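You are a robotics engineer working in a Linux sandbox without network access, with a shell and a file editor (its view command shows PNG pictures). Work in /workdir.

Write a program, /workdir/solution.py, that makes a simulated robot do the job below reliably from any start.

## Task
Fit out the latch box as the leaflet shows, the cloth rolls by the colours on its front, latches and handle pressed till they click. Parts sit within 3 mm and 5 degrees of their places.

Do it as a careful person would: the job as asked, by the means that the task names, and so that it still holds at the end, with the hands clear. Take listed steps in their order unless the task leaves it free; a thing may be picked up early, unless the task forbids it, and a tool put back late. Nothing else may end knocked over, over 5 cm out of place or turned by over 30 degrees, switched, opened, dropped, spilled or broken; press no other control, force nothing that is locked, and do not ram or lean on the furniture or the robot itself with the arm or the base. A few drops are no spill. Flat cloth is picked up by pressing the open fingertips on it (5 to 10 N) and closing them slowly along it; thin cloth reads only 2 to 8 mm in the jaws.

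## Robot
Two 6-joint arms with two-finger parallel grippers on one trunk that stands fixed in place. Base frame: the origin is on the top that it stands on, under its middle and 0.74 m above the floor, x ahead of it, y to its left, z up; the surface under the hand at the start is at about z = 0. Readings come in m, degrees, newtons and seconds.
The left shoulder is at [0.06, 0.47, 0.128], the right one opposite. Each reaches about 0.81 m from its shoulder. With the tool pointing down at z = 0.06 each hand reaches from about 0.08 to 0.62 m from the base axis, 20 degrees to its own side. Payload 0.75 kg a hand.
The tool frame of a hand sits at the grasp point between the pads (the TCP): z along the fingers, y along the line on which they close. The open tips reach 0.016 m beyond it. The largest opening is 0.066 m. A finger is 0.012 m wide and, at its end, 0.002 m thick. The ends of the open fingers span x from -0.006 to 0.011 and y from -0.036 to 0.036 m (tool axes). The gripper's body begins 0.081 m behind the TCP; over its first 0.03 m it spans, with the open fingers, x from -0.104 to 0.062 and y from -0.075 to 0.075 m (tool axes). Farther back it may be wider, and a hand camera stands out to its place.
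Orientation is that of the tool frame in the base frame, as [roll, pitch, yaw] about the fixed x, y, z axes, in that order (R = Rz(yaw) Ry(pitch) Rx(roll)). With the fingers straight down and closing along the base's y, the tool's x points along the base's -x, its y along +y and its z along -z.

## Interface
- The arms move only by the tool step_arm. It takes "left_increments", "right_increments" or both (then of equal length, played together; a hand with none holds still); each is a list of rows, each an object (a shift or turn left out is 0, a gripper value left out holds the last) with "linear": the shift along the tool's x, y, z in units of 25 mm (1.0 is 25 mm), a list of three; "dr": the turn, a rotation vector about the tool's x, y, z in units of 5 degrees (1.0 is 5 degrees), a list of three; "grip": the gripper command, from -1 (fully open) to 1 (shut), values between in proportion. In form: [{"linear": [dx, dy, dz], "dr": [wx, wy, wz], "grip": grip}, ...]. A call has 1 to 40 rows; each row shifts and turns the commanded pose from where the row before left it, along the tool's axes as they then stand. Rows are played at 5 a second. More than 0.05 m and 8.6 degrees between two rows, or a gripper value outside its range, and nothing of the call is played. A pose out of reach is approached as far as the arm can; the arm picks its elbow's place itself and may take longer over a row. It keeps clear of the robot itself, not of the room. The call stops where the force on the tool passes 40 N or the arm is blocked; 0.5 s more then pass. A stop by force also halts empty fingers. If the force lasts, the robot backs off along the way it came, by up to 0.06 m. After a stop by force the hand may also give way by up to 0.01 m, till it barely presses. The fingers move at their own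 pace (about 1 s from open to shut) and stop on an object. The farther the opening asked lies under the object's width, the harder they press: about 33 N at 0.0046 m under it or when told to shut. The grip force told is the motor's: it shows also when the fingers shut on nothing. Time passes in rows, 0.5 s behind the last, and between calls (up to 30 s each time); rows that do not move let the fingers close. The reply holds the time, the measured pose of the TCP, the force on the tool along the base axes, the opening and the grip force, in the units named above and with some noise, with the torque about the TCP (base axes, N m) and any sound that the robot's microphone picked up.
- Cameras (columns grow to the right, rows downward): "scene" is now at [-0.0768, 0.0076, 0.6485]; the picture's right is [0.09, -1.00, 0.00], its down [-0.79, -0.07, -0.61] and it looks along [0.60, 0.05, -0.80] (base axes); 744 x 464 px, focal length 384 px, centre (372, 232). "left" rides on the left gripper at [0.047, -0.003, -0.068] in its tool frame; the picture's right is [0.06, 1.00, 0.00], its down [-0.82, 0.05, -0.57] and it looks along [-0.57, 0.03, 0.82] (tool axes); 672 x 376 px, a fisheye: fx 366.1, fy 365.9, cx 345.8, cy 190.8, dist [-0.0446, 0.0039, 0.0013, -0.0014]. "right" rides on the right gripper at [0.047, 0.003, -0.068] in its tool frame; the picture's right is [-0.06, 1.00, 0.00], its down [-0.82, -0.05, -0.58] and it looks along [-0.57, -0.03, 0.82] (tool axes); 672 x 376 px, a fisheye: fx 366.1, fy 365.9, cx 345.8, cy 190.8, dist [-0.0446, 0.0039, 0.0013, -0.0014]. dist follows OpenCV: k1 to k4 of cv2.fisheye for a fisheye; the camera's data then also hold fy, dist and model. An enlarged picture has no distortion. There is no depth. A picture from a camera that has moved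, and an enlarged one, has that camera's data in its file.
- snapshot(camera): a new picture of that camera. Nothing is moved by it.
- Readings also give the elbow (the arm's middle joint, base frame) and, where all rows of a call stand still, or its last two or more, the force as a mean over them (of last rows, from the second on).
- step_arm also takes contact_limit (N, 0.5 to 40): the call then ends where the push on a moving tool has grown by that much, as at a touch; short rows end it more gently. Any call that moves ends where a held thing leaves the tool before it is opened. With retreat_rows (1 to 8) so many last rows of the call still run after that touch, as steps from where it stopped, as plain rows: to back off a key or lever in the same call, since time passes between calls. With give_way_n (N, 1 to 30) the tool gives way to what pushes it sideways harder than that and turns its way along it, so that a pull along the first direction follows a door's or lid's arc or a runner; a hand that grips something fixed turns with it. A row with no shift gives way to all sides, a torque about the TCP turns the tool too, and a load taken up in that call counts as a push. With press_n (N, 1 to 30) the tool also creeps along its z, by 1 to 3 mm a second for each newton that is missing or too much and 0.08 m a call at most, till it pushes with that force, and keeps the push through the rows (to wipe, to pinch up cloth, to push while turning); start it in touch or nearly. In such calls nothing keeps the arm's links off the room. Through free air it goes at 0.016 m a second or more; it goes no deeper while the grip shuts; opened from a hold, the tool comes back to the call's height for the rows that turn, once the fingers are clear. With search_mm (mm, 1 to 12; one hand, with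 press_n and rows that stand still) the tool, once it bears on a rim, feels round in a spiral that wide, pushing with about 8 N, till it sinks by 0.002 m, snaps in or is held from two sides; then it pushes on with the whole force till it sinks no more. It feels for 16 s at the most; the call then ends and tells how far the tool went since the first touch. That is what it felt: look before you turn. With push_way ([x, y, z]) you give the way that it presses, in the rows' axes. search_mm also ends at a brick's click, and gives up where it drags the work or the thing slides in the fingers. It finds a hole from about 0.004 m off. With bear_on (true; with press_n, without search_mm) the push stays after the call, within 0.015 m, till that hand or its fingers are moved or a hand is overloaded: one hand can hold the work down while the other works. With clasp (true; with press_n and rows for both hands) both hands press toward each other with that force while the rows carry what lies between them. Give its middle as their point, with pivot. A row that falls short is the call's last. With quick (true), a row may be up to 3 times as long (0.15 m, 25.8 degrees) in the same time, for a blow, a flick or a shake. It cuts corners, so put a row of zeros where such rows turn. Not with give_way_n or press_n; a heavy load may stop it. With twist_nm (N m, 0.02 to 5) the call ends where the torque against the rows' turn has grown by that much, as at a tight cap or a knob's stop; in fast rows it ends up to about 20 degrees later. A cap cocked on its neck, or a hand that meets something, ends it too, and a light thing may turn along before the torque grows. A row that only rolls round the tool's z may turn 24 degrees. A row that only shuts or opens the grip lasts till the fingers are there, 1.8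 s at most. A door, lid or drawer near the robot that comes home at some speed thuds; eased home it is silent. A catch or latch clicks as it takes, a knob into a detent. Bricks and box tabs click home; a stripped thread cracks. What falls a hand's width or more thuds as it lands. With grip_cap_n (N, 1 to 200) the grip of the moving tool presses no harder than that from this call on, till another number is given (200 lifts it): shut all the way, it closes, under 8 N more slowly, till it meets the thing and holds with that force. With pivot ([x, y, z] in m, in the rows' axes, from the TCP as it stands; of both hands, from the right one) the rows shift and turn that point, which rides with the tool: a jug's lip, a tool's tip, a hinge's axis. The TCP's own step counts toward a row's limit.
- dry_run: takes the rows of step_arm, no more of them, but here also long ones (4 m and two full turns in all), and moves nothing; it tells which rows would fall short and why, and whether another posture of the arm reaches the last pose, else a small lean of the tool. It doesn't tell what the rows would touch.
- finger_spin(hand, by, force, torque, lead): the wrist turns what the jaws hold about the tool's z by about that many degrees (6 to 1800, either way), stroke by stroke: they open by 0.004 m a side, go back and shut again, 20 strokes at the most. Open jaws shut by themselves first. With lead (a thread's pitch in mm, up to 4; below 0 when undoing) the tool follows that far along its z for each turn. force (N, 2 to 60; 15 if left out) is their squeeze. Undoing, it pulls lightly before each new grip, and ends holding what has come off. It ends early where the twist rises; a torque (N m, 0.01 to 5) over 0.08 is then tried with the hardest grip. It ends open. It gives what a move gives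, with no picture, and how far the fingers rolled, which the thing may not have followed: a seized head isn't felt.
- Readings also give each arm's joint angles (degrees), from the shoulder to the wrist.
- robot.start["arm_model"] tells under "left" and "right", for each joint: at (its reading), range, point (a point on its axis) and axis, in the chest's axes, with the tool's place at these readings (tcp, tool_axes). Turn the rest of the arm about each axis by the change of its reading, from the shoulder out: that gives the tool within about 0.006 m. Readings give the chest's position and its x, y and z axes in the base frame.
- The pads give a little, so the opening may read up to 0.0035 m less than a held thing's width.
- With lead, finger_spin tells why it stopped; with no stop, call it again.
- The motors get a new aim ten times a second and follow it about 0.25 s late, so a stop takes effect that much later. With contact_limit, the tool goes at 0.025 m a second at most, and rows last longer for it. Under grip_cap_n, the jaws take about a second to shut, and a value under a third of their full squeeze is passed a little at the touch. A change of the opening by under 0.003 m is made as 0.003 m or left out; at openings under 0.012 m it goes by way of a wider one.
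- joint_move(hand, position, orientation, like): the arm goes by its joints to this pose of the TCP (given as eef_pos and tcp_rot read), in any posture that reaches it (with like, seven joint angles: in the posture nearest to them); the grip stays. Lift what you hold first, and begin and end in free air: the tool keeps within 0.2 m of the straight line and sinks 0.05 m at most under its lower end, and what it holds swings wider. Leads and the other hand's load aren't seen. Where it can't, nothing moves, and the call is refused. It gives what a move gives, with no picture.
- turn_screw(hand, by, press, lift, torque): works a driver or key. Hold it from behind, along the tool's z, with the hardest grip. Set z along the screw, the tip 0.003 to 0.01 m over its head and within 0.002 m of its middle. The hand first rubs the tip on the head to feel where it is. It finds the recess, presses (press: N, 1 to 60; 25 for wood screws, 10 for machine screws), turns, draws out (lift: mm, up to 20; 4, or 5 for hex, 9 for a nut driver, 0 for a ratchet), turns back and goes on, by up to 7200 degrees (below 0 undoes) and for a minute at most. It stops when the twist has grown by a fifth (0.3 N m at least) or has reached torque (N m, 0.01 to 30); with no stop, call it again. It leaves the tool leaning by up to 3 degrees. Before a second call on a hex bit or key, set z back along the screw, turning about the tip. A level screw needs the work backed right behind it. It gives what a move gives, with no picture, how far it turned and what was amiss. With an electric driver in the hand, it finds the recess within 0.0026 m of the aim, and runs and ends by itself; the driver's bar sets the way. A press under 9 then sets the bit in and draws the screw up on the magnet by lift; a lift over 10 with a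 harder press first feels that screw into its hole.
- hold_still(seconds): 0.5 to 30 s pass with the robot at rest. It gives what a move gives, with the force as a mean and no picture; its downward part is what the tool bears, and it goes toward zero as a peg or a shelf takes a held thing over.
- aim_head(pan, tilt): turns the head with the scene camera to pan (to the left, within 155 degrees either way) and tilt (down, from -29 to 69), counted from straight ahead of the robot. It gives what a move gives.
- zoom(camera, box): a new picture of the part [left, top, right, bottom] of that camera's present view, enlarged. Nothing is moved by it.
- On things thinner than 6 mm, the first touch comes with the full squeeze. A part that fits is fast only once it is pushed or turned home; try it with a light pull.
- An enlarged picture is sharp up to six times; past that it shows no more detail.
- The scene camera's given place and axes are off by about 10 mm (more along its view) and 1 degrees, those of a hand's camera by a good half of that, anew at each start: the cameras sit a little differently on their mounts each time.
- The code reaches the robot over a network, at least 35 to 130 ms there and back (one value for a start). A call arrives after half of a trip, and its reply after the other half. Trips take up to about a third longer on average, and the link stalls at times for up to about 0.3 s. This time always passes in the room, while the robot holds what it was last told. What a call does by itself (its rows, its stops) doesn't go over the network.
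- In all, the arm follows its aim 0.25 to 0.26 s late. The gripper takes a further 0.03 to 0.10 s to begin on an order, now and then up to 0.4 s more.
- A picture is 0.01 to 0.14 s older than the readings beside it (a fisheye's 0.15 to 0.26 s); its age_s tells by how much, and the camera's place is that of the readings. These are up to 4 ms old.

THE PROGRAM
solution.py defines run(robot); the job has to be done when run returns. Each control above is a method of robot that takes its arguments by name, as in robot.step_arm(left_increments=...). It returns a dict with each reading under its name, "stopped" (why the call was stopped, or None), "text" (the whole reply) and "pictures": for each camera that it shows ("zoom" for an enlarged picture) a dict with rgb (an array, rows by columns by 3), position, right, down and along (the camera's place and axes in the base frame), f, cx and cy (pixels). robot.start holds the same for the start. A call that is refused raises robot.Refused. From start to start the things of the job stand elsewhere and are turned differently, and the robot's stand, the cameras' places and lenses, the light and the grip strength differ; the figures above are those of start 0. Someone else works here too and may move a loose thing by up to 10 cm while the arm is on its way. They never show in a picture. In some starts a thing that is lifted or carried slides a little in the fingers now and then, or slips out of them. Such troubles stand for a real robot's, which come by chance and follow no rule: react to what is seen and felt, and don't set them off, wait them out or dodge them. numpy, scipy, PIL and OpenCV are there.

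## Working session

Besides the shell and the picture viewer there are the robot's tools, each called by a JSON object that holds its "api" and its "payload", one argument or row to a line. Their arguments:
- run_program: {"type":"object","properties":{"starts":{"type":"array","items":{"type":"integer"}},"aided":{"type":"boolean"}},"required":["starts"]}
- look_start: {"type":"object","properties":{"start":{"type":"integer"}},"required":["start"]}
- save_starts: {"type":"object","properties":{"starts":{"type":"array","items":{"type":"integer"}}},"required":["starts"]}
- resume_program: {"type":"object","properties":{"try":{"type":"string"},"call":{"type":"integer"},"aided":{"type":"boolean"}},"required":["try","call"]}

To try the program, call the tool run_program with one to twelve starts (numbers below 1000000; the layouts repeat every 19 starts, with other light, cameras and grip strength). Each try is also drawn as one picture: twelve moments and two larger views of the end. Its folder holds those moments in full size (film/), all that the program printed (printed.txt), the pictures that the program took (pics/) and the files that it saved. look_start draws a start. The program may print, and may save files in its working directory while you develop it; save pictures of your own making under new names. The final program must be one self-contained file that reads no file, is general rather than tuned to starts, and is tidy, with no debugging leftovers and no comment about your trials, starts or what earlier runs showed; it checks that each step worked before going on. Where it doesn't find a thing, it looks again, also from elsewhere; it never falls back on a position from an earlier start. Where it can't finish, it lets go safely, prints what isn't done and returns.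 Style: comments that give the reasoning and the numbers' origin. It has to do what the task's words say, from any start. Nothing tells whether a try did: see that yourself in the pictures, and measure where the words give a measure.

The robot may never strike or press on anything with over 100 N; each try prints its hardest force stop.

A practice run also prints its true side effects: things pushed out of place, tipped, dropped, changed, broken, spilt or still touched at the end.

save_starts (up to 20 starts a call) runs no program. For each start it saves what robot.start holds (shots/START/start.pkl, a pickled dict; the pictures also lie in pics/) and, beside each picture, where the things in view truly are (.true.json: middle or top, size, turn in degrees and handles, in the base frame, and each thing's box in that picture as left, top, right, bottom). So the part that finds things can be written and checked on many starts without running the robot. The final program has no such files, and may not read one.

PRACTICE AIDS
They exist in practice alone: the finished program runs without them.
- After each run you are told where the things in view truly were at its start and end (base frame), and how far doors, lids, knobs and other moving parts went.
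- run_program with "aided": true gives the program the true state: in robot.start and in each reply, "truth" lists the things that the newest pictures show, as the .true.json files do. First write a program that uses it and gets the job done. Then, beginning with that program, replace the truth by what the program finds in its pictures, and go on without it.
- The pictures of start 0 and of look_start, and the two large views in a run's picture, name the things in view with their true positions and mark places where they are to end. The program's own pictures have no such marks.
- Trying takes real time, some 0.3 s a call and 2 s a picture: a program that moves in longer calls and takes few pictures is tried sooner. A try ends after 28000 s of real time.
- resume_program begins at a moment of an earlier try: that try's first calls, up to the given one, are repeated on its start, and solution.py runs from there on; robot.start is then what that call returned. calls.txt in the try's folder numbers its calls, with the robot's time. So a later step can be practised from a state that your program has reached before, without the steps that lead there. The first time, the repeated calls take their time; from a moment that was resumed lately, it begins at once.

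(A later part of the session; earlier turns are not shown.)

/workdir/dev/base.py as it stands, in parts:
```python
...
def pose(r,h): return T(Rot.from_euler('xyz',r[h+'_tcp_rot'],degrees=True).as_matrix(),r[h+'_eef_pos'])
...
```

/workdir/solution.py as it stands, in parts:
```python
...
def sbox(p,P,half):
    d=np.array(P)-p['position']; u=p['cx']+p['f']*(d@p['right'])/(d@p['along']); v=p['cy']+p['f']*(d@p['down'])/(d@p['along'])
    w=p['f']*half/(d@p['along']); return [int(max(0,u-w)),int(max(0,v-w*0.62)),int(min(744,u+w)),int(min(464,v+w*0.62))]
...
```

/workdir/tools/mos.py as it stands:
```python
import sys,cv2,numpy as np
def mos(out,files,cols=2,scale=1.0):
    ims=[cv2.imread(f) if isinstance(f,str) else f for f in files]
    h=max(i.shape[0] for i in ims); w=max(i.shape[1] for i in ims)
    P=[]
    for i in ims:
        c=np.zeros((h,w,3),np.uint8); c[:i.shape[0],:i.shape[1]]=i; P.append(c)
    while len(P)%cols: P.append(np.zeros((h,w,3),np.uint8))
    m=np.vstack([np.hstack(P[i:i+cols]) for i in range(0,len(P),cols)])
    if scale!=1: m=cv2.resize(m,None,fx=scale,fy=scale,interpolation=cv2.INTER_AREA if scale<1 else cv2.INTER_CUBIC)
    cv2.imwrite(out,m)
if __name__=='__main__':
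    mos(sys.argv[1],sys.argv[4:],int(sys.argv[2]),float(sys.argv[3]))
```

```bash
cd /workdir; cat > dev/vis.py <<'E'
import numpy as np, cv2
from scipy.spatial.transform import Rotation
MM=1e-3
def frame(R=None,p=(0,0,0)):
    M=np.eye(4)
    if R is not None: M[:3,:3]=R
    M[:3,3]=p
    return M
def rot(v): return cv2.Rodrigues(np.asarray(v,float).reshape(3,1))[0]
def rotvec(R): return Rotation.from_matrix(R[:3,:3]).as_rotvec()
def inv(M): return frame(M[:3,:3].T,-M[:3,:3].T@M[:3,3])
def apply(M,P): return np.asarray(P,float)@M[:3,:3].T+M[:3,3]
def unit(v): return v/np.maximum(np.linalg.norm(v,axis=-1,keepdims=True),1e-12)

class Shape:
    """edges: rows of (a, b, n1, n2); smooth edges show only as outline; solids hide what is behind."""
    def __init__(s,edges=None,smooth=None,solids=(),weight=None):
        s.edges=np.zeros((0,4,3)) if edges is None else np.asarray(edges,float)
        s.smooth=np.zeros(len(s.edges),bool) if smooth is None else np.asarray(smooth,bool)
        s.weight=np.ones(len(s.edges)) if weight is None else weight
        s.solids=list(solids)
    def __add__(s,o): return Shape(np.r_[s.edges,o.edges],np.r_[s.smooth,o.smooth],s.solids+o.solids,np.r_[s.weight,o.weight])
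    def __radd__(s,o): return s
    def at(s,M):
        e=s.edges@M[:3,:3].T; e[:,:2]+=M[:3,3]
        return Shape(e,s.smooth,[p@np.linalg.inv(M) for p in s.solids],s.weight)
    def only(s,keep): return Shape(s.edges[keep],s.smooth[keep],s.solids,s.weight[keep])
    def clear(s): return Shape(s.edges,s.smooth,(),s.weight)
    def hiding(s): return Shape(solids=s.solids)
    def faint(s,w): return Shape(s.edges,s.smooth,s.solids,s.weight*w)
def prism(outline,axis,lo,hi,smooth=False,solid=True,hole=False):
    """outline (mm) in the two other axes, in cyclic order after `axis`."""
    P=np.asarray(outline,float)*MM; lo,hi=min(lo,hi)*MM,max(lo,hi)*MM
    Q=np.roll(P,-1,0)
    if (P[:,0]*Q[:,1]-P[:,1]*Q[:,0]).sum()<0: P=P[::-1]; Q=np.roll(P,-1,0)
    N=unit(np.c_[Q[:,1]-P[:,1],P[:,0]-Q[:,0]])*(-1 if hole else 1)
    def up(A,h): return np.roll(np.c_[np.full(len(A),h),A],axis,1)
    n=up(N,0.); ax=up(N*0,1.)
    e=np.r_[np.stack([up(P,hi),up(Q,hi),n,ax],1),np.stack([up(P,lo),up(Q,lo),n,-ax],1),np.stack([up(P,lo),up(P,hi),n,np.roll(n,1,0)],1)]
    sm=np.r_[np.zeros(2*len(P),bool),np.full(len(P),smooth)]
    planes=np.r_[np.c_[n,-(n*up(P,0.)).sum(1)],[np.r_[ax[0],-hi],np.r_[-ax[0],lo]]]
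    if hole: return Shape(e[:len(P)],sm[:len(P)])
    return Shape(e,sm,[planes] if solid else [])
def rect(a0,a1,b0,b1): return [(a0,b0),(a1,b0),(a1,b1),(a0,b1)]
def block(x0,x1,y0,y1,z0,z1,**k): return prism(rect(x0,x1,y0,y1),2,z0,z1,**k)
def circle(x,y,r,n=24):
    a=np.arange(n)*2*np.pi/n; r=r*(1+1/np.cos(np.pi/n))/2
    return np.c_[x+r*np.cos(a),y+r*np.sin(a)]
def cylinder(x,y,r,z0,z1,**k): return prism(circle(x,y,r),2,z0,z1,smooth=True,**k)
def shift(x=0,y=0,z=0,yaw=0): return frame(rot([0,0,np.radians(yaw)]),np.array([x,y,z])*MM)

class View:
    def __init__(s,pic):
        s.rgb=pic['rgb']; s.f=pic['f']; s.c=np.array([pic['cx'],pic['cy']])-0.5
        s.size=np.array(s.rgb.shape[1::-1])
        s.given=frame(Rotation.from_matrix(np.c_[pic['right'],pic['down'],pic['along']]).as_matrix(),pic['position'])
        s.pose=s.given.copy(); s.mask=None
        s.img=cv2.GaussianBlur(s.rgb.astype(np.float32),(0,0),0.7)
        s._maps={}
    def project(s,P,pose=None):
        q=apply(inv(s.pose if pose is None else pose),P)
        return s.c+s.f*q[...,:2]/np.maximum(q[...,2:],1e-3)
    def ray(s,uv):
        uv=np.asarray(uv,float)
        return np.concatenate([(uv-s.c)/s.f,np.ones(uv.shape[:-1]+(1,))],-1)@s.pose[:3,:3].T
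    def on(s,uv,val,axis=2):
        d=s.ray(uv); o=s.pose[:3,3]
        return o+d*((val-o[axis])/d[...,axis:axis+1])
    def maps(s,scale):
        if scale not in s._maps:
            im=s.img if scale==1 else cv2.resize(s.img,None,fx=1/scale,fy=1/scale,interpolation=cv2.INTER_AREA)
            im=np.log(im+20)
            gx,gy=cv2.Sobel(im,cv2.CV_32F,1,0,scale=1/8),cv2.Sobel(im,cv2.CV_32F,0,1,scale=1/8)
            xx,xy,yy=(gx*gx).sum(2),(gx*gy).sum(2),(gy*gy).sum(2)
            g=np.sqrt(xx+yy); ang=0.5*np.arctan2(2*xy,xx-yy)
            st=g/(g+0.05); st=st*np.clip(g/np.maximum(cv2.dilate(g,np.ones((3,3),np.uint8)),1e-6),0,1)**2
            out=[]
            for k in range(8):
                m=st*np.cos(ang-np.float32(k*np.pi/8))**8
                m=cv2.GaussianBlur(cv2.dilate(m,np.ones((2,2),np.uint8))*0+m,(0,0),1.0)*2.5
                out.append(m)
            s._maps[scale]=np.stack(out)
        return s._maps[scale]

def hidden(P,eye,solids,slack=0.0006):
    out=np.zeros(len(P),bool); D=P-eye
    for pl in solids:
        a=pl[:,:3]@eye+pl[:,3]+slack*0.3; b=D@pl[:,:3].T
        t=-a/np.where(np.abs(b)<1e-12,1e-12,b)
        t0=np.where(b<0,t,0).max(1); t1=np.where(b>=0,t,1).min(1)
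        out|=(t0<np.minimum(t1,1))
    return out
def samples(view,shape,solids=(),gap=7,margin=3):
    """visible edge points: index of edge, fraction, point, tangent"""
    e=shape.edges; eye=view.pose[:3,3]
    d=unit(eye-(e[:,0]+e[:,1])/2); f1,f2=(d*e[:,2]).sum(1),(d*e[:,3]).sum(1)
    show=np.where(shape.smooth,f1*f2<0,np.maximum(f1,f2)>0.0)
    idx=np.flatnonzero(show)
    a,b=e[idx,0],e[idx,1]
    fine=np.maximum(np.ceil(np.linalg.norm(b-a,axis=1)/0.0004),1).astype(int)
    i=np.repeat(idx,fine); n=np.repeat(fine,fine)
    t=(np.arange(len(i))-np.repeat(np.cumsum(fine)-fine,fine)+0.5)/n
    D=e[i,1]-e[i,0]; P=e[i,0]+t[:,None]*D
    q=apply(inv(view.pose),P); uv=view.project(P)
    step=np.linalg.norm(view.project(P+D/n[:,None])-uv,axis=1)
    ok=(q[:,2]>0.02)&(uv>margin).all(1)&(uv<view.size-1-margin).all(1)
    run=np.floor(np.cumsum(step*ok)/gap); ok&=np.diff(run,prepend=0)>0
    i,t,P,D,uv=i[ok],t[ok],P[ok],D[ok],uv[ok]
    ok=~hidden(P,eye,list(shape.solids)+list(solids))
    if view.mask is not None: ok&=~view.mask[np.rint(uv[:,1]).astype(int),np.rint(uv[:,0]).astype(int)]
    return i[ok],t[ok],P[ok],unit(D[ok])
def normals(view,P,D):
    uv=view.project(P); t=unit(view.project(P+D*1e-4)-uv)
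    return uv,np.c_[-t[:,1],t[:,0]]
def profiles(view,uv,n,reach):
    """edge strength along each normal, at half-pixel steps"""
    d=np.arange(-reach-1,reach+1.01,0.5); t=np.c_[n[:,1],-n[:,0]]
    acc=0
    for o in(-2,0,2):
        X=(uv[:,None]+n[:,None]*d[:,None]+t[:,None]*o).astype(np.float32)
        acc=acc+cv2.remap(view.img,X[...,0],X[...,1],cv2.INTER_CUBIC,borderMode=cv2.BORDER_REPLICATE)
    acc/=3
    g=np.linalg.norm(acc[:,2:]-acc[:,:-2],axis=2)/(acc.mean((1,2))[:,None]+20)
    return d[1:-1],g
def peaks(view,uv,n,reach):
    """offset and weight of the best edge near each point"""
    d,g=profiles(view,uv,n,reach)
    l,m,r=g[:,:-2],g[:,1:-1],g[:,2:]; d=d[1:-1]
    s=np.where((m>=l)&(m>r),m*m/(m*m+0.035**2)*np.exp(-0.5*(d/(0.6*reach))**2)*(m**0.25),0)
    k=s.argmax(1); j=np.arange(len(k)); l,m,r=l[j,k],m[j,k],r[j,k]
    off=d[k]+0.25*(l-r)/np.minimum(l-2*m+r,-1e-9)
    return np.clip(off,-reach,reach),np.where(s[j,k]>0,m*m/(m*m+0.05**2),0)
def moved(M,x,about):
    R=rot(x[3:6]); return frame(R,about-R@about+x[:3])@M
def jac(view,P,about):
    """pixel motion of points for a shift and a turn about a point (world axes)"""
    R=view.pose[:3,:3]; q=(P-view.pose[:3,3])@R
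    A=view.f/q[:,2,None,None]*(R.T[None,:2]-(q[:,:2]/q[:,2:])[:,:,None]*R.T[None,2:])
    return np.concatenate([A,np.cross((P-about)[:,None],A)],2)
def search(view,P,D,J,sig,w=None,rng=np.random.default_rng(0),count=1500,scales=None):
    uv,n=normals(view,P,D); k=np.rint(np.arctan2(n[:,1],n[:,0])*8/np.pi).astype(int)%8
    w=np.ones(len(P)) if w is None else w
    if len(P)>350:
        c=rng.choice(len(P),350,replace=False); uv,k,J,w=uv[c],k[c],J[c],w[c]
    J=(J*sig).astype(np.float32); w=w/w.sum()
    spread=np.sqrt((J**2).sum((1,2)).mean())
    Z=rng.standard_normal((count*2,len(sig))); Z[0]=0
    H=np.einsum('nij,nik->jk',J,J)/len(J)
    for scale in scales or [s for s in(8,8,4,4,2,2,1,1) if s<=max(2,spread/1.5)]:
        M=view.maps(scale); h,wd=M.shape[1:]
        X=((uv+0.5)/scale).astype(np.float32)[None]+(Z.astype(np.float32)@(J.reshape(-1,len(sig)).T/scale)).reshape(len(Z),-1,2)
        u=np.clip(X[...,0].astype(np.int32),0,wd-1); v=np.clip(X[...,1].astype(np.int32),0,h-1)
        S=M.ravel()[(k*h+v)*wd+u]@w-0.002*(Z**2).sum(1)
        best=Z[np.argsort(-S)[:count//25]]
        L=np.linalg.cholesky(np.linalg.inv(H*len(sig)/(1.5*scale)**2+np.eye(len(sig))*4))
        Z=np.r_[best,np.repeat(best,24,0)+rng.standard_normal((len(best)*24,len(sig)))@L.T]
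    return best[0]*sig,S.max()
def draw(view,shape,solids=(),k=1,color=(0,0,255),im=None):
    if im is None: im=cv2.resize(view.rgb[...,::-1],None,fx=k,fy=k,interpolation=cv2.INTER_CUBIC)
    i,t,P,D=samples(view,shape,solids,gap=3/k*1.3)
    for u in (view.project(P)+0.5)*k-0.5: im[int(round(u[1])),int(round(u[0]))]=color
    return im
E
cat > dev/kit.py <<'E'
from vis import *
G=dict(L=129.3,W=52.3,t=2.5,zr=78,tabx=23.5,taby=156,tabz=78,tabz0=66,slx=13.7,sl0=141.2,sl1=145.8,
 pitch=50.6,gap=1.9,rib=3.6,ribx=45.5,ribz=73,ribc=66,ribtip=4.8,eriby=120.5,eribz=56,eribc=50,egap=1.9,erib=3.6,
 stz0=38,stz1=55.5,sth=21.7,stp=50.6,bx0=-77,bx1=252,by=440,bz=10,
 sx0=53,sx1=63,sy=110.7,sz=18,ex=41,ey0=130,ey1=160.5,
 dx=-2,dy=-205,dp=45,dl=49,dt=1.5,dz=72,dsx=39,ds0=1.9,ds1=9,dsz=22,
 lx=213,ly=-305,ll=124.5,lsy=87,lnp=50.6,lnw=1.9,lnz=41,lnc=66,lnt=5,
 kx0=-22,kx1=58,ky=-400,ksx=15,ks0=2.3,ks1=8,ksz=24,
 rx=124,ry=-271,rp=46,rr=9.5,rh=3.8,rz=20)
def box(g):
    L,W,t=g['L'],g['W'],g['t']
    s=block(-W,W,-L,L,10,g['zr']).clear().faint(.5)+block(t-W,W-t,t-L,L-t,10,g['zr'],hole=True).faint(.5)
    half=block(-g['tabx'],g['tabx'],L,g['taby'],g['tabz0'],g['tabz'])+block(-g['slx'],g['slx'],g['sl0'],g['sl1'],0,g['tabz'],hole=True)
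    def rib(a,w,c,z,sg): return [(sg*a,12),(sg*(a+w),12),(sg*(a+w),z),(sg*(a+w-0.6),z),(sg*a,c)]
    for sg in(-1,1):
        half+=prism([(b,a) for a,b in rib(g['egap'],g['erib'],g['eribc'],g['eribz'],sg)],1,g['eriby'],L-t)
        for k in(-1.5,-.5,.5,1.5):
            half+=prism([(a+k*g['pitch'],b) for a,b in rib(g['gap'],g['rib'],g['ribc'],g['ribz'],sg)],0,g['ribx'],W-t)
    half+=block(g['sx0'],g['sx1'],-g['sy'],g['sy'],10,g['sz'])+block(-g['ex'],g['ex'],g['ey0'],g['ey1'],10,g['sz'])
    s+=half+half.at(shift(yaw=180))
    for k in range(-2,3):
        p=prism(rect(k*g['stp']-g['sth'],k*g['stp']+g['sth'],g['stz0'],g['stz1']),0,-W-.1,-W); s+=p.only(slice(4,8)).clear()
    s+=block(-W-.1,-W+.5,-127,127,g['stz0']-2,g['stz1']+2).hiding()
    return s
def short(g):
    return block(-g['dl'],g['dl'],-g['dt'],g['dt'],10,g['dz'])
def long_(g):
    o=[(-g['ll'],10),(g['ll'],10),(g['ll'],g['dz'])]
    for k in(1.5,.5,-.5,-1.5):
        y=k*g['lnp']; o+=[(y+g['lnt'],g['dz']),(y+g['lnw'],g['lnc']),(y+g['lnw'],g['lnz']),(y-g['lnw'],g['lnz']),(y-g['lnw'],g['lnc']),(y-g['lnt'],g['dz'])]
    o+=[(-g['ll'],g['dz'])]
    return prism(o,0,-g['dt'],g['dt'],solid=False)+block(-g['dt'],g['dt'],-g['ll'],g['ll'],10,g['lnc']).hiding()
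def board(g):
    s=block(g['bx0'],g['bx1'],-g['by'],g['by'],0,10)
    for sg in(-1,1):
        for k in range(4): s+=block(-g['dsx'],g['dsx'],sg*g['ds0'],sg*g['ds1'],10,g['dsz']).at(shift(g['dx'],g['dy']-k*g['dp']))
        s+=block(sg*g['ds0'],sg*g['ds1'],-g['lsy'],g['lsy'],10,g['dsz']).at(shift(g['lx'],g['ly']))
        for x in(g['kx0'],g['kx1']): s+=block(-g['ksx'],g['ksx'],sg*g['ks0'],sg*g['ks1'],10,g['ksz']).at(shift(x,g['ky']))
        s+=cylinder(g['rx'],g['ry']+sg*g['rp'],g['rr'],10,g['rz'])+cylinder(g['rx'],g['ry']+sg*g['rp'],g['rh'],10,g['rz'],hole=True)
    return s
def world(g):
    s=box(g)+board(g)+long_(g).at(shift(g['lx'],g['ly']))
    for k in range(4): s+=short(g).at(shift(g['dx'],g['dy']-k*g['dp']))
    return s
E
cat > /tmp/t1.py <<'E'
import sys; sys.path[:0]=['/workdir/dev','/workdir/tools']
from kit import *; import pickle,time; from mos import mos
np.set_printoptions(precision=3,suppress=True,linewidth=200)
Wd=world(G); ims=[]
for n in['boxL','boxR','div','long']:
    v=View(pickle.load(open(f'runs/003_start0/z_{n}.pkl','rb')))
    v.pose=shift(-243,6)@frame(rot([-0.0193,-0.0084,-0.013])@v.given[:3,:3],v.given[:3,3]+[-0.0054,0.0039,0.0049])
    ims.append(draw(v,Wd))
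mos('/tmp/m1.png',ims,2)
E
python3 /tmp/t1.py
```

```text
(no output)
```

View /tmp/m1.png

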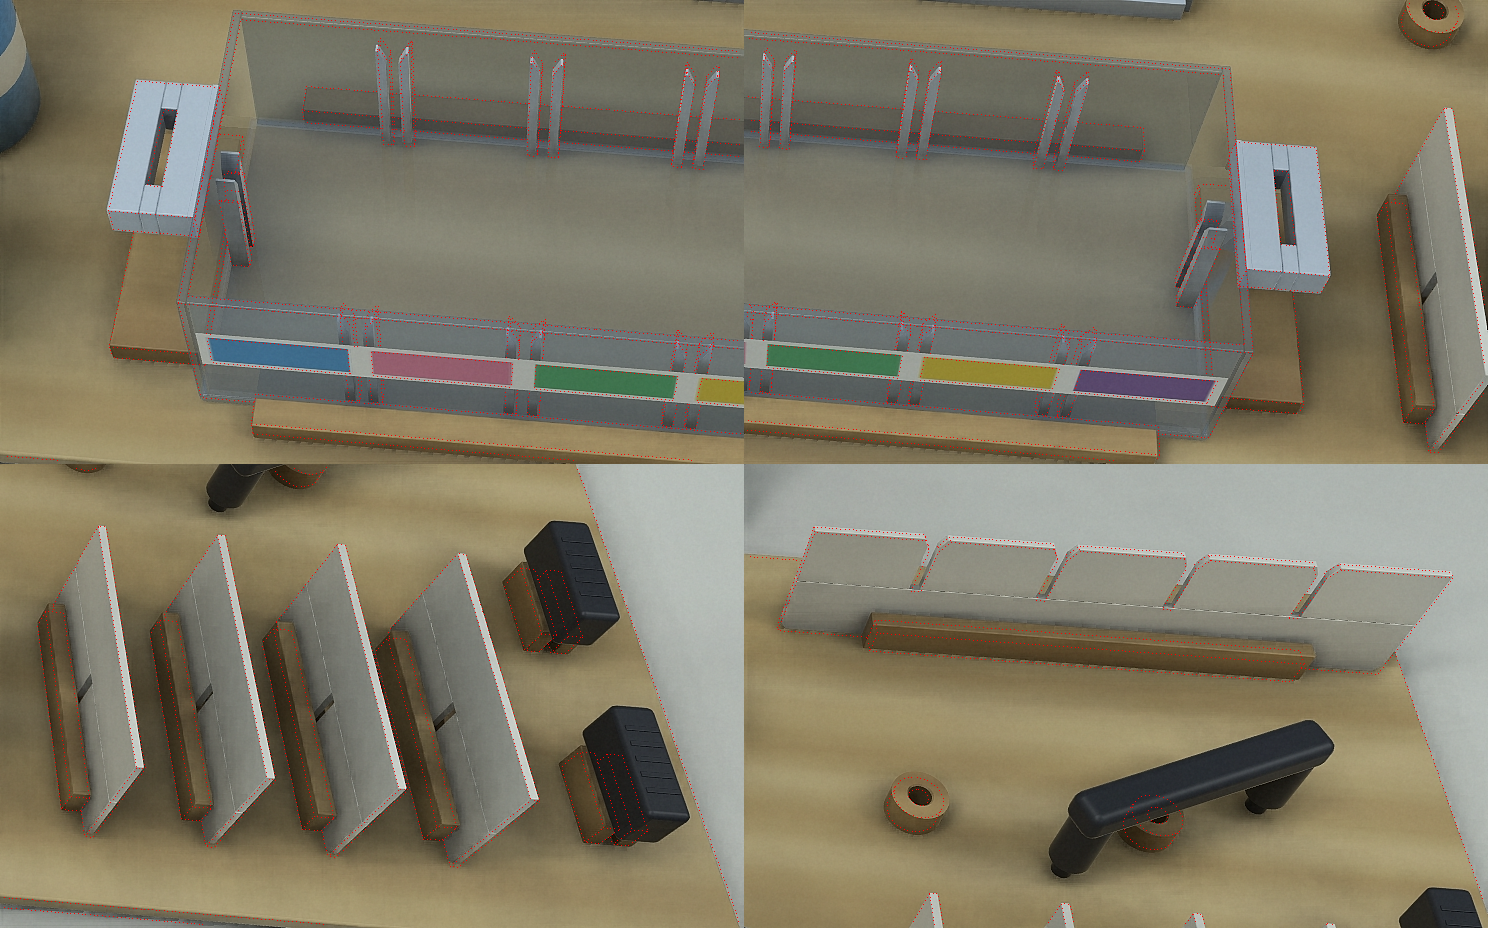

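```bash
cd /workdir; cat >> dev/kit.py <<'E'
G.update(cz=45,cz0=17,skx=56,skx0=53,skz=17,sky=131,sky0=130,sky1=133,ctz0=17,ctz=22,cty=155.5,ctx=23.5,cslx=13.7,csl0=141.2,csl1=145.8,
 bbx=12,bby=34.5,bbz=59,bsp=45,bsr=11,bsh=4,bsz=59,
 hl=52,hw=7,hz0=48,hz1=58,hr=6.5,hpr=3.8,hpz=20,
 kl=21,kw=7.5,kz0=26,kz1=50,kbl=13,kbw=2)
def lid(g):
    L,W=g['L'],g['W']
    s=block(-W,W,-L,L,g['cz0'],g['cz']).clear().faint(.4)
    half=block(-g['ctx'],g['ctx'],L,g['cty'],g['ctz0'],g['ctz'])+block(-g['cslx'],g['cslx'],g['csl0'],g['csl1'],0,g['ctz'],hole=True)
    half+=block(g['skx0'],g['skx'],-g['sky'],g['sky'],10,g['skz'])
    half+=cylinder(0,g['bsp'],g['bsr'],g['cz'],g['bsz'])+cylinder(0,g['bsp'],g['bsh'],g['cz'],g['bsz'],hole=True)
    return s+half+half.at(shift(yaw=180))+block(-g['bbx'],g['bbx'],-g['bby'],g['bby'],g['cz'],g['bbz'])
def rounded(a0,a1,b0,b1,r):
    t=np.radians(np.arange(0,91,30)); o=[]
    for k,(x,y) in enumerate([(a1-r,b1-r),(a0+r,b1-r),(a0+r,b0+r),(a1-r,b0+r)]): o+=list(np.c_[x+r*np.cos(t+k*np.pi/2),y+r*np.sin(t+k*np.pi/2)])
    return o
def soft(x0,x1,y0,y1,z0,z1,r):
    s=0; B=[(x0,x1),(y0,y1),(z0,z1)]
    for ax in range(3):
        p=prism(rounded(*B[(ax+1)%3],*B[(ax+2)%3],r),ax,B[ax][0]+r,B[ax][1]-r,smooth=True,solid=False); s+=p.only(p.smooth)
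    q=r*0.3
    return s+block(x0+q,x1-q,y0+q,y1-q,z0+q,z1-q).hiding()
def latch(g):
    b=block(-g['kbl'],g['kbl'],-g['kbw'],g['kbw'],10,g['kz0']); 
    return soft(-g['kl'],g['kl'],-g['kw'],g['kw'],g['kz0'],g['kz1'],2.5)+b
def handle(g):
    s=soft(-g['hw'],g['hw'],-g['hl'],g['hl'],g['hz0'],g['hz1'],2.5)
    for sg in(-1,1): s+=cylinder(0,sg*g['bsp'],g['hr'],g['hpz'],g['hz0'])+cylinder(0,sg*g['bsp'],g['hpr'],10,g['hpz'])
    return s
E
cat > dev/ba.py <<'E'
import sys; sys.path[:0]=['/workdir/dev','/workdir/tools']
from kit import *; import pickle,time,json,glob; from mos import mos
np.set_printoptions(precision=2,suppress=True,linewidth=200)
def finger_mask(v):
    d=(cv2.GaussianBlur(v.rgb,(0,0),1.5).max(2)<62).astype(np.uint8)
    n,lab=cv2.connectedComponents(d); ids=set(lab[-1])|set(lab[:,0])|set(lab[:,-1]); ids.discard(0)
    return cv2.dilate(np.isin(lab,list(ids)).astype(np.uint8),np.ones((9,9),np.uint8))>0
def localize(v,shape,sig,about=None,wide=True):
    """moves the camera"""
    about=v.pose[:3,3]+v.pose[:3,2]*0.08 if about is None else about
    if wide:
        for k in(1,0.4):
            i,t,P,D=samples(v,shape)
            if len(P)<20: return 0,0
            x,sc=search(v,P,D,-jac(v,P,about),sig*k,shape.weight[i]); v.pose=moved(v.pose,x,about)
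    for reach in(6,4,3,2,2):
        i,t,P,D=samples(v,shape); 
        if len(P)<20: return 0,0
        uv,n=normals(v,P,D); off,w=peaks(v,uv,n,reach); A=-np.einsum('ni,nij->nj',n,jac(v,P,about)); x=np.zeros(6)
        for _ in range(4):
            ww=w*shape.weight[i]/(1+((off-A@x)/(reach/4))**2)
            x=np.linalg.solve(A.T@(A*ww[:,None])+np.diag(1/sig**2),A.T@(ww*off))
        v.pose=moved(v.pose,x,about)
    return len(P),float(((np.abs(off-A@x)<0.8)&(w>0.3)).mean())
def rolls(s):
    return sum(cylinder(t['centre'][0]*1e3,t['centre'][1]*1e3,22,10,98).hiding() for t in json.load(open(f'/workdir/shots/{s}/pics/000_scene.true.json'))['things'] if 'roll' in t['name'])
OFF={s:round(json.load(open(f'/workdir/shots/{s}/pics/000_scene.true.json'))['things'][0]['centre'][1]*1e3+311) for s in range(19)}
if __name__=='__main__':
    out=[]
    for s in(0,5,10,12):
        K=shift(-243,6-OFF[s]); sh=world(G)+lid(G).at(shift(173,0))+rolls(s).at(K)+latch(G).at(shift(G['kx0'],G['ky']))
        for f in sorted(glob.glob(f'runs/005_start{s}/[sh]*.pkl')):
            p=pickle.load(open(f,'rb'))
            if f.endswith('s0.pkl'): continue
            v=View(p); v.pose=K@v.given; t0=time.time()
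            if p['cam']!='scene': v.mask=finger_mask(v); sig=np.r_[[.008]*3,[.04]*3]; ab=None
            else: sig=np.r_[[.008]*3,[.015]*3]; ab=v.pose[:3,3].copy()
            n,q=localize(v,sh,sig,ab); E=inv(K@v.given)@v.pose
            print(f[8:],n,'%.2f'%q,(v.pose[:3,3]-(K@v.given)[:3,3])*1e3,np.degrees(rotvec(v.pose@inv(K@v.given))),'%.1f'%(time.time()-t0))
            out.append((f,s,v.pose,n,q))
    pickle.dump(out,open('dev/loc.pkl','wb'))
E
python3 dev/ba.py > /tmp/o.txt; grep -E "start(5|12)" /tmp/o.txt
```

```text
_start5/h00.pkl 926 0.63 [-7.65 -1.19  1.48] [ 0.28 -1.93  2.61] 0.9
_start5/h01.pkl 466 0.66 [-0.25  0.89 -2.67] [-0.56 -2.35  2.37] 0.8
_start5/h02.pkl 301 0.68 [ 2.65 -5.7   4.9 ] [-2.07 -2.69  2.78] 0.7
_start5/h03.pkl 1481 0.59 [-10.3    0.34  -3.89] [ 1.16 -1.31  3.63] 1.0
_start5/h04.pkl 438 0.58 [-12.34   2.    -2.52] [ 0.68 -1.18  3.22] 0.9
_start5/h05.pkl 661 0.54 [-6.68  2.05 -1.49] [0.36 0.28 2.91] 0.8
_start5/h06.pkl 1170 0.63 [-1.57 -1.55 -2.5 ] [ 0.93 -1.68  2.33] 0.9
_start5/h07.pkl 977 0.59 [-2.07 -2.95 -2.  ] [ 0.8  -2.71  2.56] 0.9
_start5/h08.pkl 753 0.52 [-4.85  1.17  1.99] [1.   1.78 3.94] 0.8
_start5/h09.pkl 1268 0.15 [-19.09 -16.34  -7.62] [-0.07 -3.14  2.07] 0.9
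_start5/h10.pkl 1723 0.21 [-10.29   0.85   8.27] [2.02 1.7  2.69] 1.0
_start5/h11.pkl 1644 0.32 [-11.74   0.84  -1.44] [ 0.9  -0.09  5.06] 0.9
_start5/h12.pkl 1472 0.43 [-15.65   1.39  -9.08] [-0.1  -2.65  3.17] 0.9
_start5/h13.pkl 1461 0.37 [-6.82  4.64 -4.18] [-0.46  0.17  3.16] 0.9
_start5/h14.pkl 2156 0.20 [-3.79  4.98 -8.17] [-1.06  3.23  3.3 ] 0.9
_start5/h15.pkl 377 0.54 [6.22 7.63 5.71] [-5.04  1.02  1.65] 0.7
_start5/h16.pkl 1067 0.41 [12.37  5.58  6.52] [-2.33  4.07  2.95] 0.7
_start5/h17.pkl 1506 0.47 [5.78 5.51 8.69] [-2.36  3.15  2.16] 0.9
_start5/h18.pkl 1544 0.49 [4.9  1.17 6.12] [-2.88  3.34  2.61] 1.0
_start5/h19.pkl 1538 0.49 [ 2.71 -1.06  5.12] [-2.62  3.48  2.64] 1.0
_start5/h20.pkl 1464 0.46 [-3.9   0.99  6.22] [-4.13  1.68  2.35] 1.0
_start5/h21.pkl 1622 0.41 [4.3  2.39 6.02] [-1.3   4.04  2.77] 1.1
_start5/s_all.pkl 1824 0.70 [-10.38  -7.61 -11.4 ] [-0.19 -1.01  0.03] 0.9
_start5/s_box.pkl 2415 0.61 [-12.26  -7.12 -14.69] [-0.26 -1.27  0.03] 1.0
_start5/s_boxL.pkl 1575 0.48 [-12.6  -10.01 -15.62] [-0.01 -1.33  0.1 ] 0.9
_start5/s_boxR.pkl 1534 0.48 [-13.09  -7.19 -13.53] [-0.25 -1.29  0.08] 0.9
_start5/s_div.pkl 1225 0.65 [-14.23  -7.94 -13.05] [-0.19 -1.35  0.12] 0.9
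_start5/s_lid.pkl 1864 0.47 [ -7.95  -5.94 -12.14] [-0.31 -0.89 -0.02] 0.9
_start5/s_long.pkl 745 0.66 [-7.12 -5.67 -8.8 ] [-0.31 -0.71 -0.04] 0.8
_start5/s_roll.pkl 561 0.67 [ -9.25 -11.98 -12.86] [ 0.07 -1.    0.26] 0.7
_start12/h00.pkl 789 0.68 [-1.32 -6.12 12.27] [ 0.69  3.68 -1.8 ] 0.9
_start12/h01.pkl 565 0.59 [-3.78 -3.55  5.03] [-1.9   3.2  -3.06] 0.8
_start12/h02.pkl 202 0.70 [ 4.1  -3.41 10.33] [-0.91  3.36 -0.52] 0.8
_start12/h03.pkl 1369 0.59 [-1.4  -6.92  6.8 ] [ 0.38  3.43 -0.94] 1.0
_start12/h04.pkl 639 0.60 [-5.33 -1.63  8.22] [ 0.66  3.69 -1.6 ] 0.9
_start12/h05.pkl 599 0.65 [-4.51 -1.17  9.26] [ 0.87  4.08 -1.54] 0.9
_start12/h06.pkl 1213 0.48 [ -6.91 -11.97   3.63] [ 0.62  1.53 -2.68] 1.1
_start12/h07.pkl 1010 0.49 [  1.86 -17.99   3.8 ] [-0.51  2.88 -0.82] 1.3
_start12/h08.pkl 880 0.43 [ 3.88 -4.08  7.14] [-0.66  4.83 -0.62] 0.9
_start12/h09.pkl 1091 0.47 [ 9.49 -3.68  5.5 ] [ 0.27  3.42 -1.69] 0.7
_start12/h10.pkl 1761 0.46 [ 2.49 -9.99  7.57] [-0.1   3.2  -1.15] 0.8
_start12/h11.pkl 1603 0.54 [  5.04 -12.43   5.31] [-1.14  2.84 -2.16] 0.9
_start12/h12.pkl 1389 0.47 [  5.39 -11.31   3.19] [-2.29  2.97 -0.8 ] 0.8
_start12/h13.pkl 1623 0.40 [  3.77 -12.03   0.5 ] [-1.29  2.83 -1.74] 1.1
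_start12/h14.pkl 1633 0.42 [ 2.15 -8.36  4.86] [-1.49  2.48 -3.04] 1.0
_start12/h15.pkl 315 0.55 [-3.2   4.05  3.36] [ 0.47  1.75 -2.83] 0.7
_start12/h16.pkl 1057 0.58 [-0.37  4.25  0.5 ] [ 1.66  0.94 -2.57] 0.8
_start12/h17.pkl 1576 0.62 [0.4  1.87 1.88] [ 1.91  1.27 -2.6 ] 0.8
_start12/h18.pkl 1669 0.64 [-1.29  5.08  3.8 ] [ 2.1   0.73 -2.17] 1.1
_start12/h19.pkl 1649 0.54 [ 2.62  6.69 -2.46] [ 2.47 -0.9  -2.44] 1.0
_start12/h20.pkl 1531 0.54 [-4.81  4.11 -0.96] [ 1.88 -0.71 -2.99] 1.3
_start12/h21.pkl 1788 0.59 [ 1.04  7.56 -3.89] [ 2.32 -0.91 -2.39] 1.0
_start12/s_all.pkl 1834 0.69 [-12.64  -2.     1.27] [ 1.46 -0.75  0.21] 0.9
_start12/s_box.pkl 2369 0.64 [-13.97  -0.57  -0.73] [ 1.33 -0.92  0.18] 0.9
_start12/s_boxL.pkl 1391 0.49 [-12.72  -1.59  -0.08] [ 1.4  -0.81  0.19] 1.2
_start12/s_boxR.pkl 1658 0.48 [-13.83  -6.58  -0.64] [ 1.8  -0.91  0.41] 1.2
_start12/s_div.pkl 1397 0.66 [-17.78  -2.82  -0.1 ] [ 1.53 -1.18  0.28] 1.3
_start12/s_lid.pkl 1780 0.52 [-14.15   2.79  -3.08] [ 1.16 -1.03  0.02] 1.3
_start12/s_long.pkl 819 0.64 [-7.59  0.96  4.43] [ 1.27 -0.34  0.08] 1.1
_start12/s_roll.pkl 367 0.72 [-10.76  -6.15  -0.04] [ 1.69 -0.69  0.44] 0.9
```

```bash
cd /workdir; cat > dev/ba2.py <<'E'
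from ba import *
import scipy.sparse as sp
loc=[l for l in pickle.load(open('dev/loc.pkl','rb')) if l[4]>0.36 and l[3]>250]
V=[]
for f,s,pose,n,q in loc:
    p=pickle.load(open(f,'rb')); v=View(p); v.pose=pose; v.s=s; v.fn=f; v.scene=p['cam']=='scene'; v.read=p['read']
    if not v.scene: v.mask=finger_mask(v)
    V.append(v)
starts=sorted({v.s for v in V}); g=dict(G)
for s in starts:
    sc=[v for v in V if v.s==s and v.scene]; P=[v for v in sc if 's_all' in v.fn][0].pose
    for v in sc: v.pose=P.copy()
def find(v,shape,cands,sig):
    best=None
    for c in cands:
        sh=shape.at(shift(*c[:2],0,c[2])); i,t,P,D=samples(v,sh,gap=5); ab=np.array([c[0],c[1],0])*1e-3
        x,sc=search(v,P,D,jac(v,P,ab)[:,:,[0,1,5]],sig,count=400)
        if best is None or sc>best[0]: best=sc,(c[0]+x[0]*1e3,c[1]+x[1]*1e3,c[2]+np.degrees(x[2]))
    return best
for s in starts:
    v=[v for v in V if v.s==s and 's_long' in v.fn][0]
    b=find(v,handle(g),[(x,y,a) for x in(100,130) for y in(-270,-310) for a in range(0,180,15)],np.array([.015,.015,.1]))
    b=find(v,handle(g),[b[1]],np.array([.003,.003,.03])); print(s,b)
    g.update({f'H{s}x':b[1][0],f'H{s}y':b[1][1],f'H{s}a':b[1][2]})
g.update(cx=173,cy=0,bay=0,ly2=0,dx2=0,kx0b=g['kx0'],kx1b=g['kx1'])
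R={s:rolls(s).at(shift(-243,6-OFF[s])) for s in starts}
def scene(g):
    s=world(g)+lid(g).at(shift(g['cx'],g['cy']))+latch(g).at(shift(g['kx0b'],g['ky']))
    h=handle(g)
    return {k:s+h.at(shift(g[f'H{k}x'],g[f'H{k}y'],0,g[f'H{k}a']))+(latch(g).at(shift(g['kx1b'],g['ky'])) if k!=12 else Shape())+R[k] for k in starts}
keys=list(g); g0=dict(g); tight=dict(dl=.2,ll=.3,dp=.05,dz=.2,dt=.2)
cams=[]; 
for v in V:
    key=(v.s,'scene') if v.scene else v.fn
    if key not in cams: cams.append(key)
    v.ci=cams.index(key)
for it,reach in enumerate((7,6,5,4,3,3,2,2)):
    S=scene(g); dE={k:[] for k in starts}
    for key in keys:
        S2=scene({**g,key:g[key]+0.01})
        for k in starts: dE[k].append(sp.csr_matrix(((S2[k].edges-S[k].edges)[:,:2]/0.01).reshape(1,-1)))
    dE={k:sp.vstack(dE[k]).toarray().astype(np.float32).reshape(len(keys),-1,2,3) for k in starts}
    N=len(keys)+6*len(cams); H=np.zeros((N,N)); b=np.zeros(N); inl=[]
    for v in V:
        sh=S[v.s]; i,t,P,D=samples(v,sh,gap=5); uv,n=normals(v,P,D); off,w=peaks(v,uv,n,reach)
        J=np.einsum('ni,nij->nj',n,jac(v,P,v.pose[:3,3]))
        dP=dE[v.s][:,i,0]*(1-t[:,None])+dE[v.s][:,i,1]*t[:,None]
        A=np.c_[np.einsum('knj,nj->nk',dP,J[:,:3]),-J]; ww=w*sh.weight[i]/(1+(off/(reach/2.5))**2)*0.2
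        ix=np.r_[np.arange(len(keys)),len(keys)+6*v.ci+np.arange(6)]
        H[np.ix_(ix,ix)]+=A.T@(A*ww[:,None]); b[ix]+=A.T@(ww*off); inl.append(((np.abs(off)<.8)&(w>.3)).mean())
    pr=np.r_[[1/tight.get(k,3)**2 for k in keys],np.tile([1e4]*3+[400]*3,len(cams))]
    b[:len(keys)]+=pr[:len(keys)]*np.array([g0[k]-g[k] for k in keys])
    C=np.linalg.inv(H+np.diag(pr)); x=C@b*1.3
    for k,d in zip(keys,x): g[k]+=d
    for v in V: v.pose=moved(v.pose,x[len(keys)+6*v.ci:][:6],v.pose[:3,3].copy())
    print(it,np.mean(inl),flush=True)
print(', '.join(f'{k}={g[k]:.1f}'+('' if C[j,j]<.09 else '?') for j,k in enumerate(keys)))
pickle.dump((g,[(v.fn,v.s,v.pose,q) for v,q in zip(V,inl)]),open('dev/ba.pkl','wb'))
S=scene(g)
for v in V: cv2.imwrite('/tmp/ov_%d_%s.png'%(v.s,v.fn.split('/')[-1][:-4]),draw(v,S[v.s],k=2))
E
time python3 dev/ba2.py
```

```text
0 (np.float64(0.612889547461978), (np.float64(119.72464611094375), np.float64(-318.9613906752665), np.float64(24.150207482650707)))
5 (np.float64(0.5273491008646434), (np.float64(114.68291555092038), np.float64(-326.5618980942824), np.float64(-1.7577379730438685)))
10 (np.float64(0.9380523625371342), (np.float64(97.97869905295332), np.float64(-243.55274678692538), np.float64(47.48316394772666)))
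12 (np.float64(0.5764554302734464), (np.float64(114.55543335684274), np.float64(-271.7718331831679), np.float64(109.72903517947461)))
0 0.4681832002115766
1 0.5657570409729877
2 0.6470262539352541
3 0.7014462470066131
4 0.7381993292514983
5 0.744977260855301
6 0.7636321117815763
7 0.7680960990680412
L=129.0, W=52.4, t=2.8, zr=81.9, tabx=23.5, taby=155.6, tabz=81.4, tabz0=68.2, slx=13.7, sl0=140.4, sl1=145.8, pitch=51.0, gap=2.1, rib=3.3, ribx=47.0, ribz=72.1, ribc=65.0, ribtip=4.8?, eriby=120.1, eribz=59.9, eribc=57.5, egap=2.1, erib=3.1, stz0=43.0, stz1=59.7, sth=21.4, stp=50.1, bx0=-75.0, bx1=254.9, by=439.8?, bz=10.0?, sx0=53.8, sx1=63.0, sy=110.0, sz=19.8, ex=39.8, ey0=130.0, ey1=159.9, dx=-0.1, dy=-205.1, dp=45.0, dl=48.8, dt=1.5, dz=72.0, dsx=39.9, ds0=1.6, ds1=8.8, dsz=25.6, lx=214.9, ly=-305.1, ll=124.4, lsy=89.8, lnp=51.0, lnw=2.1, lnz=41.8, lnc=67.1, lnt=4.6, kx0=-20.2, kx1=59.9, ky=-400.1?, ksx=15.9, ks0=2.7, ks1=8.7, ksz=27.4, rx=124.9, ry=-270.1, rp=45.0, rr=10.9, rh=4.5, rz=22.0, cz=45.9, cz0=17.1, skx=54.7, skx0=54.6, skz=20.3, sky=129.2, sky0=130.0?, sky1=133.0?, ctz0=19.3, ctz=22.7, cty=155.6, ctx=23.4, cslx=13.5, csl0=140.4, csl1=145.6, bbx=11.9, bby=34.6, bbz=58.8, bsp=45.0, bsr=10.9, bsh=4.3, bsz=59.8, hl=53.6, hw=7.7, hz0=46.1, hz1=58.5, hr=7.8, hpr=3.2, hpz=21.0, kl=21.9, kw=8.0, kz0=27.6, kz1=51.4, kbl=12.7?, kbw=1.0?, H0x=120.9, H0y=-320.1, H0a=24.1, H5x=115.9, H5y=-325.1, H5a=-1.4, H10x=98.1, H10y=-243.2, H10a=47.1, H12x=113.9, H12y=-272.1, H12a=109.6, cx=174.2, cy=0.0, bay=0.0?, ly2=0.0?, dx2=0.0?, kx0b=-20.2, kx1b=59.8
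real	2m12.232s
user	3m34.970s
sys	0m2.630s
```

```bash
cd /workdir; python3 - <<'E'
import sys; sys.path[:0]=['/workdir/tools']
from mos import mos; import cv2
R=lambda n,x,y,w=740,h=520: cv2.imread(f'/tmp/ov_{n}.png')[y:y+h,x:x+w]
mos('/tmp/m1.png',[R('12_h14',400,560),R('12_h01',500,560),R('0_s_long',740,400),R('12_h07',250,50),R('0_s_boxL',180,20),R('0_s_lid',0,280)],2)
E
```

```text
(no output)
```

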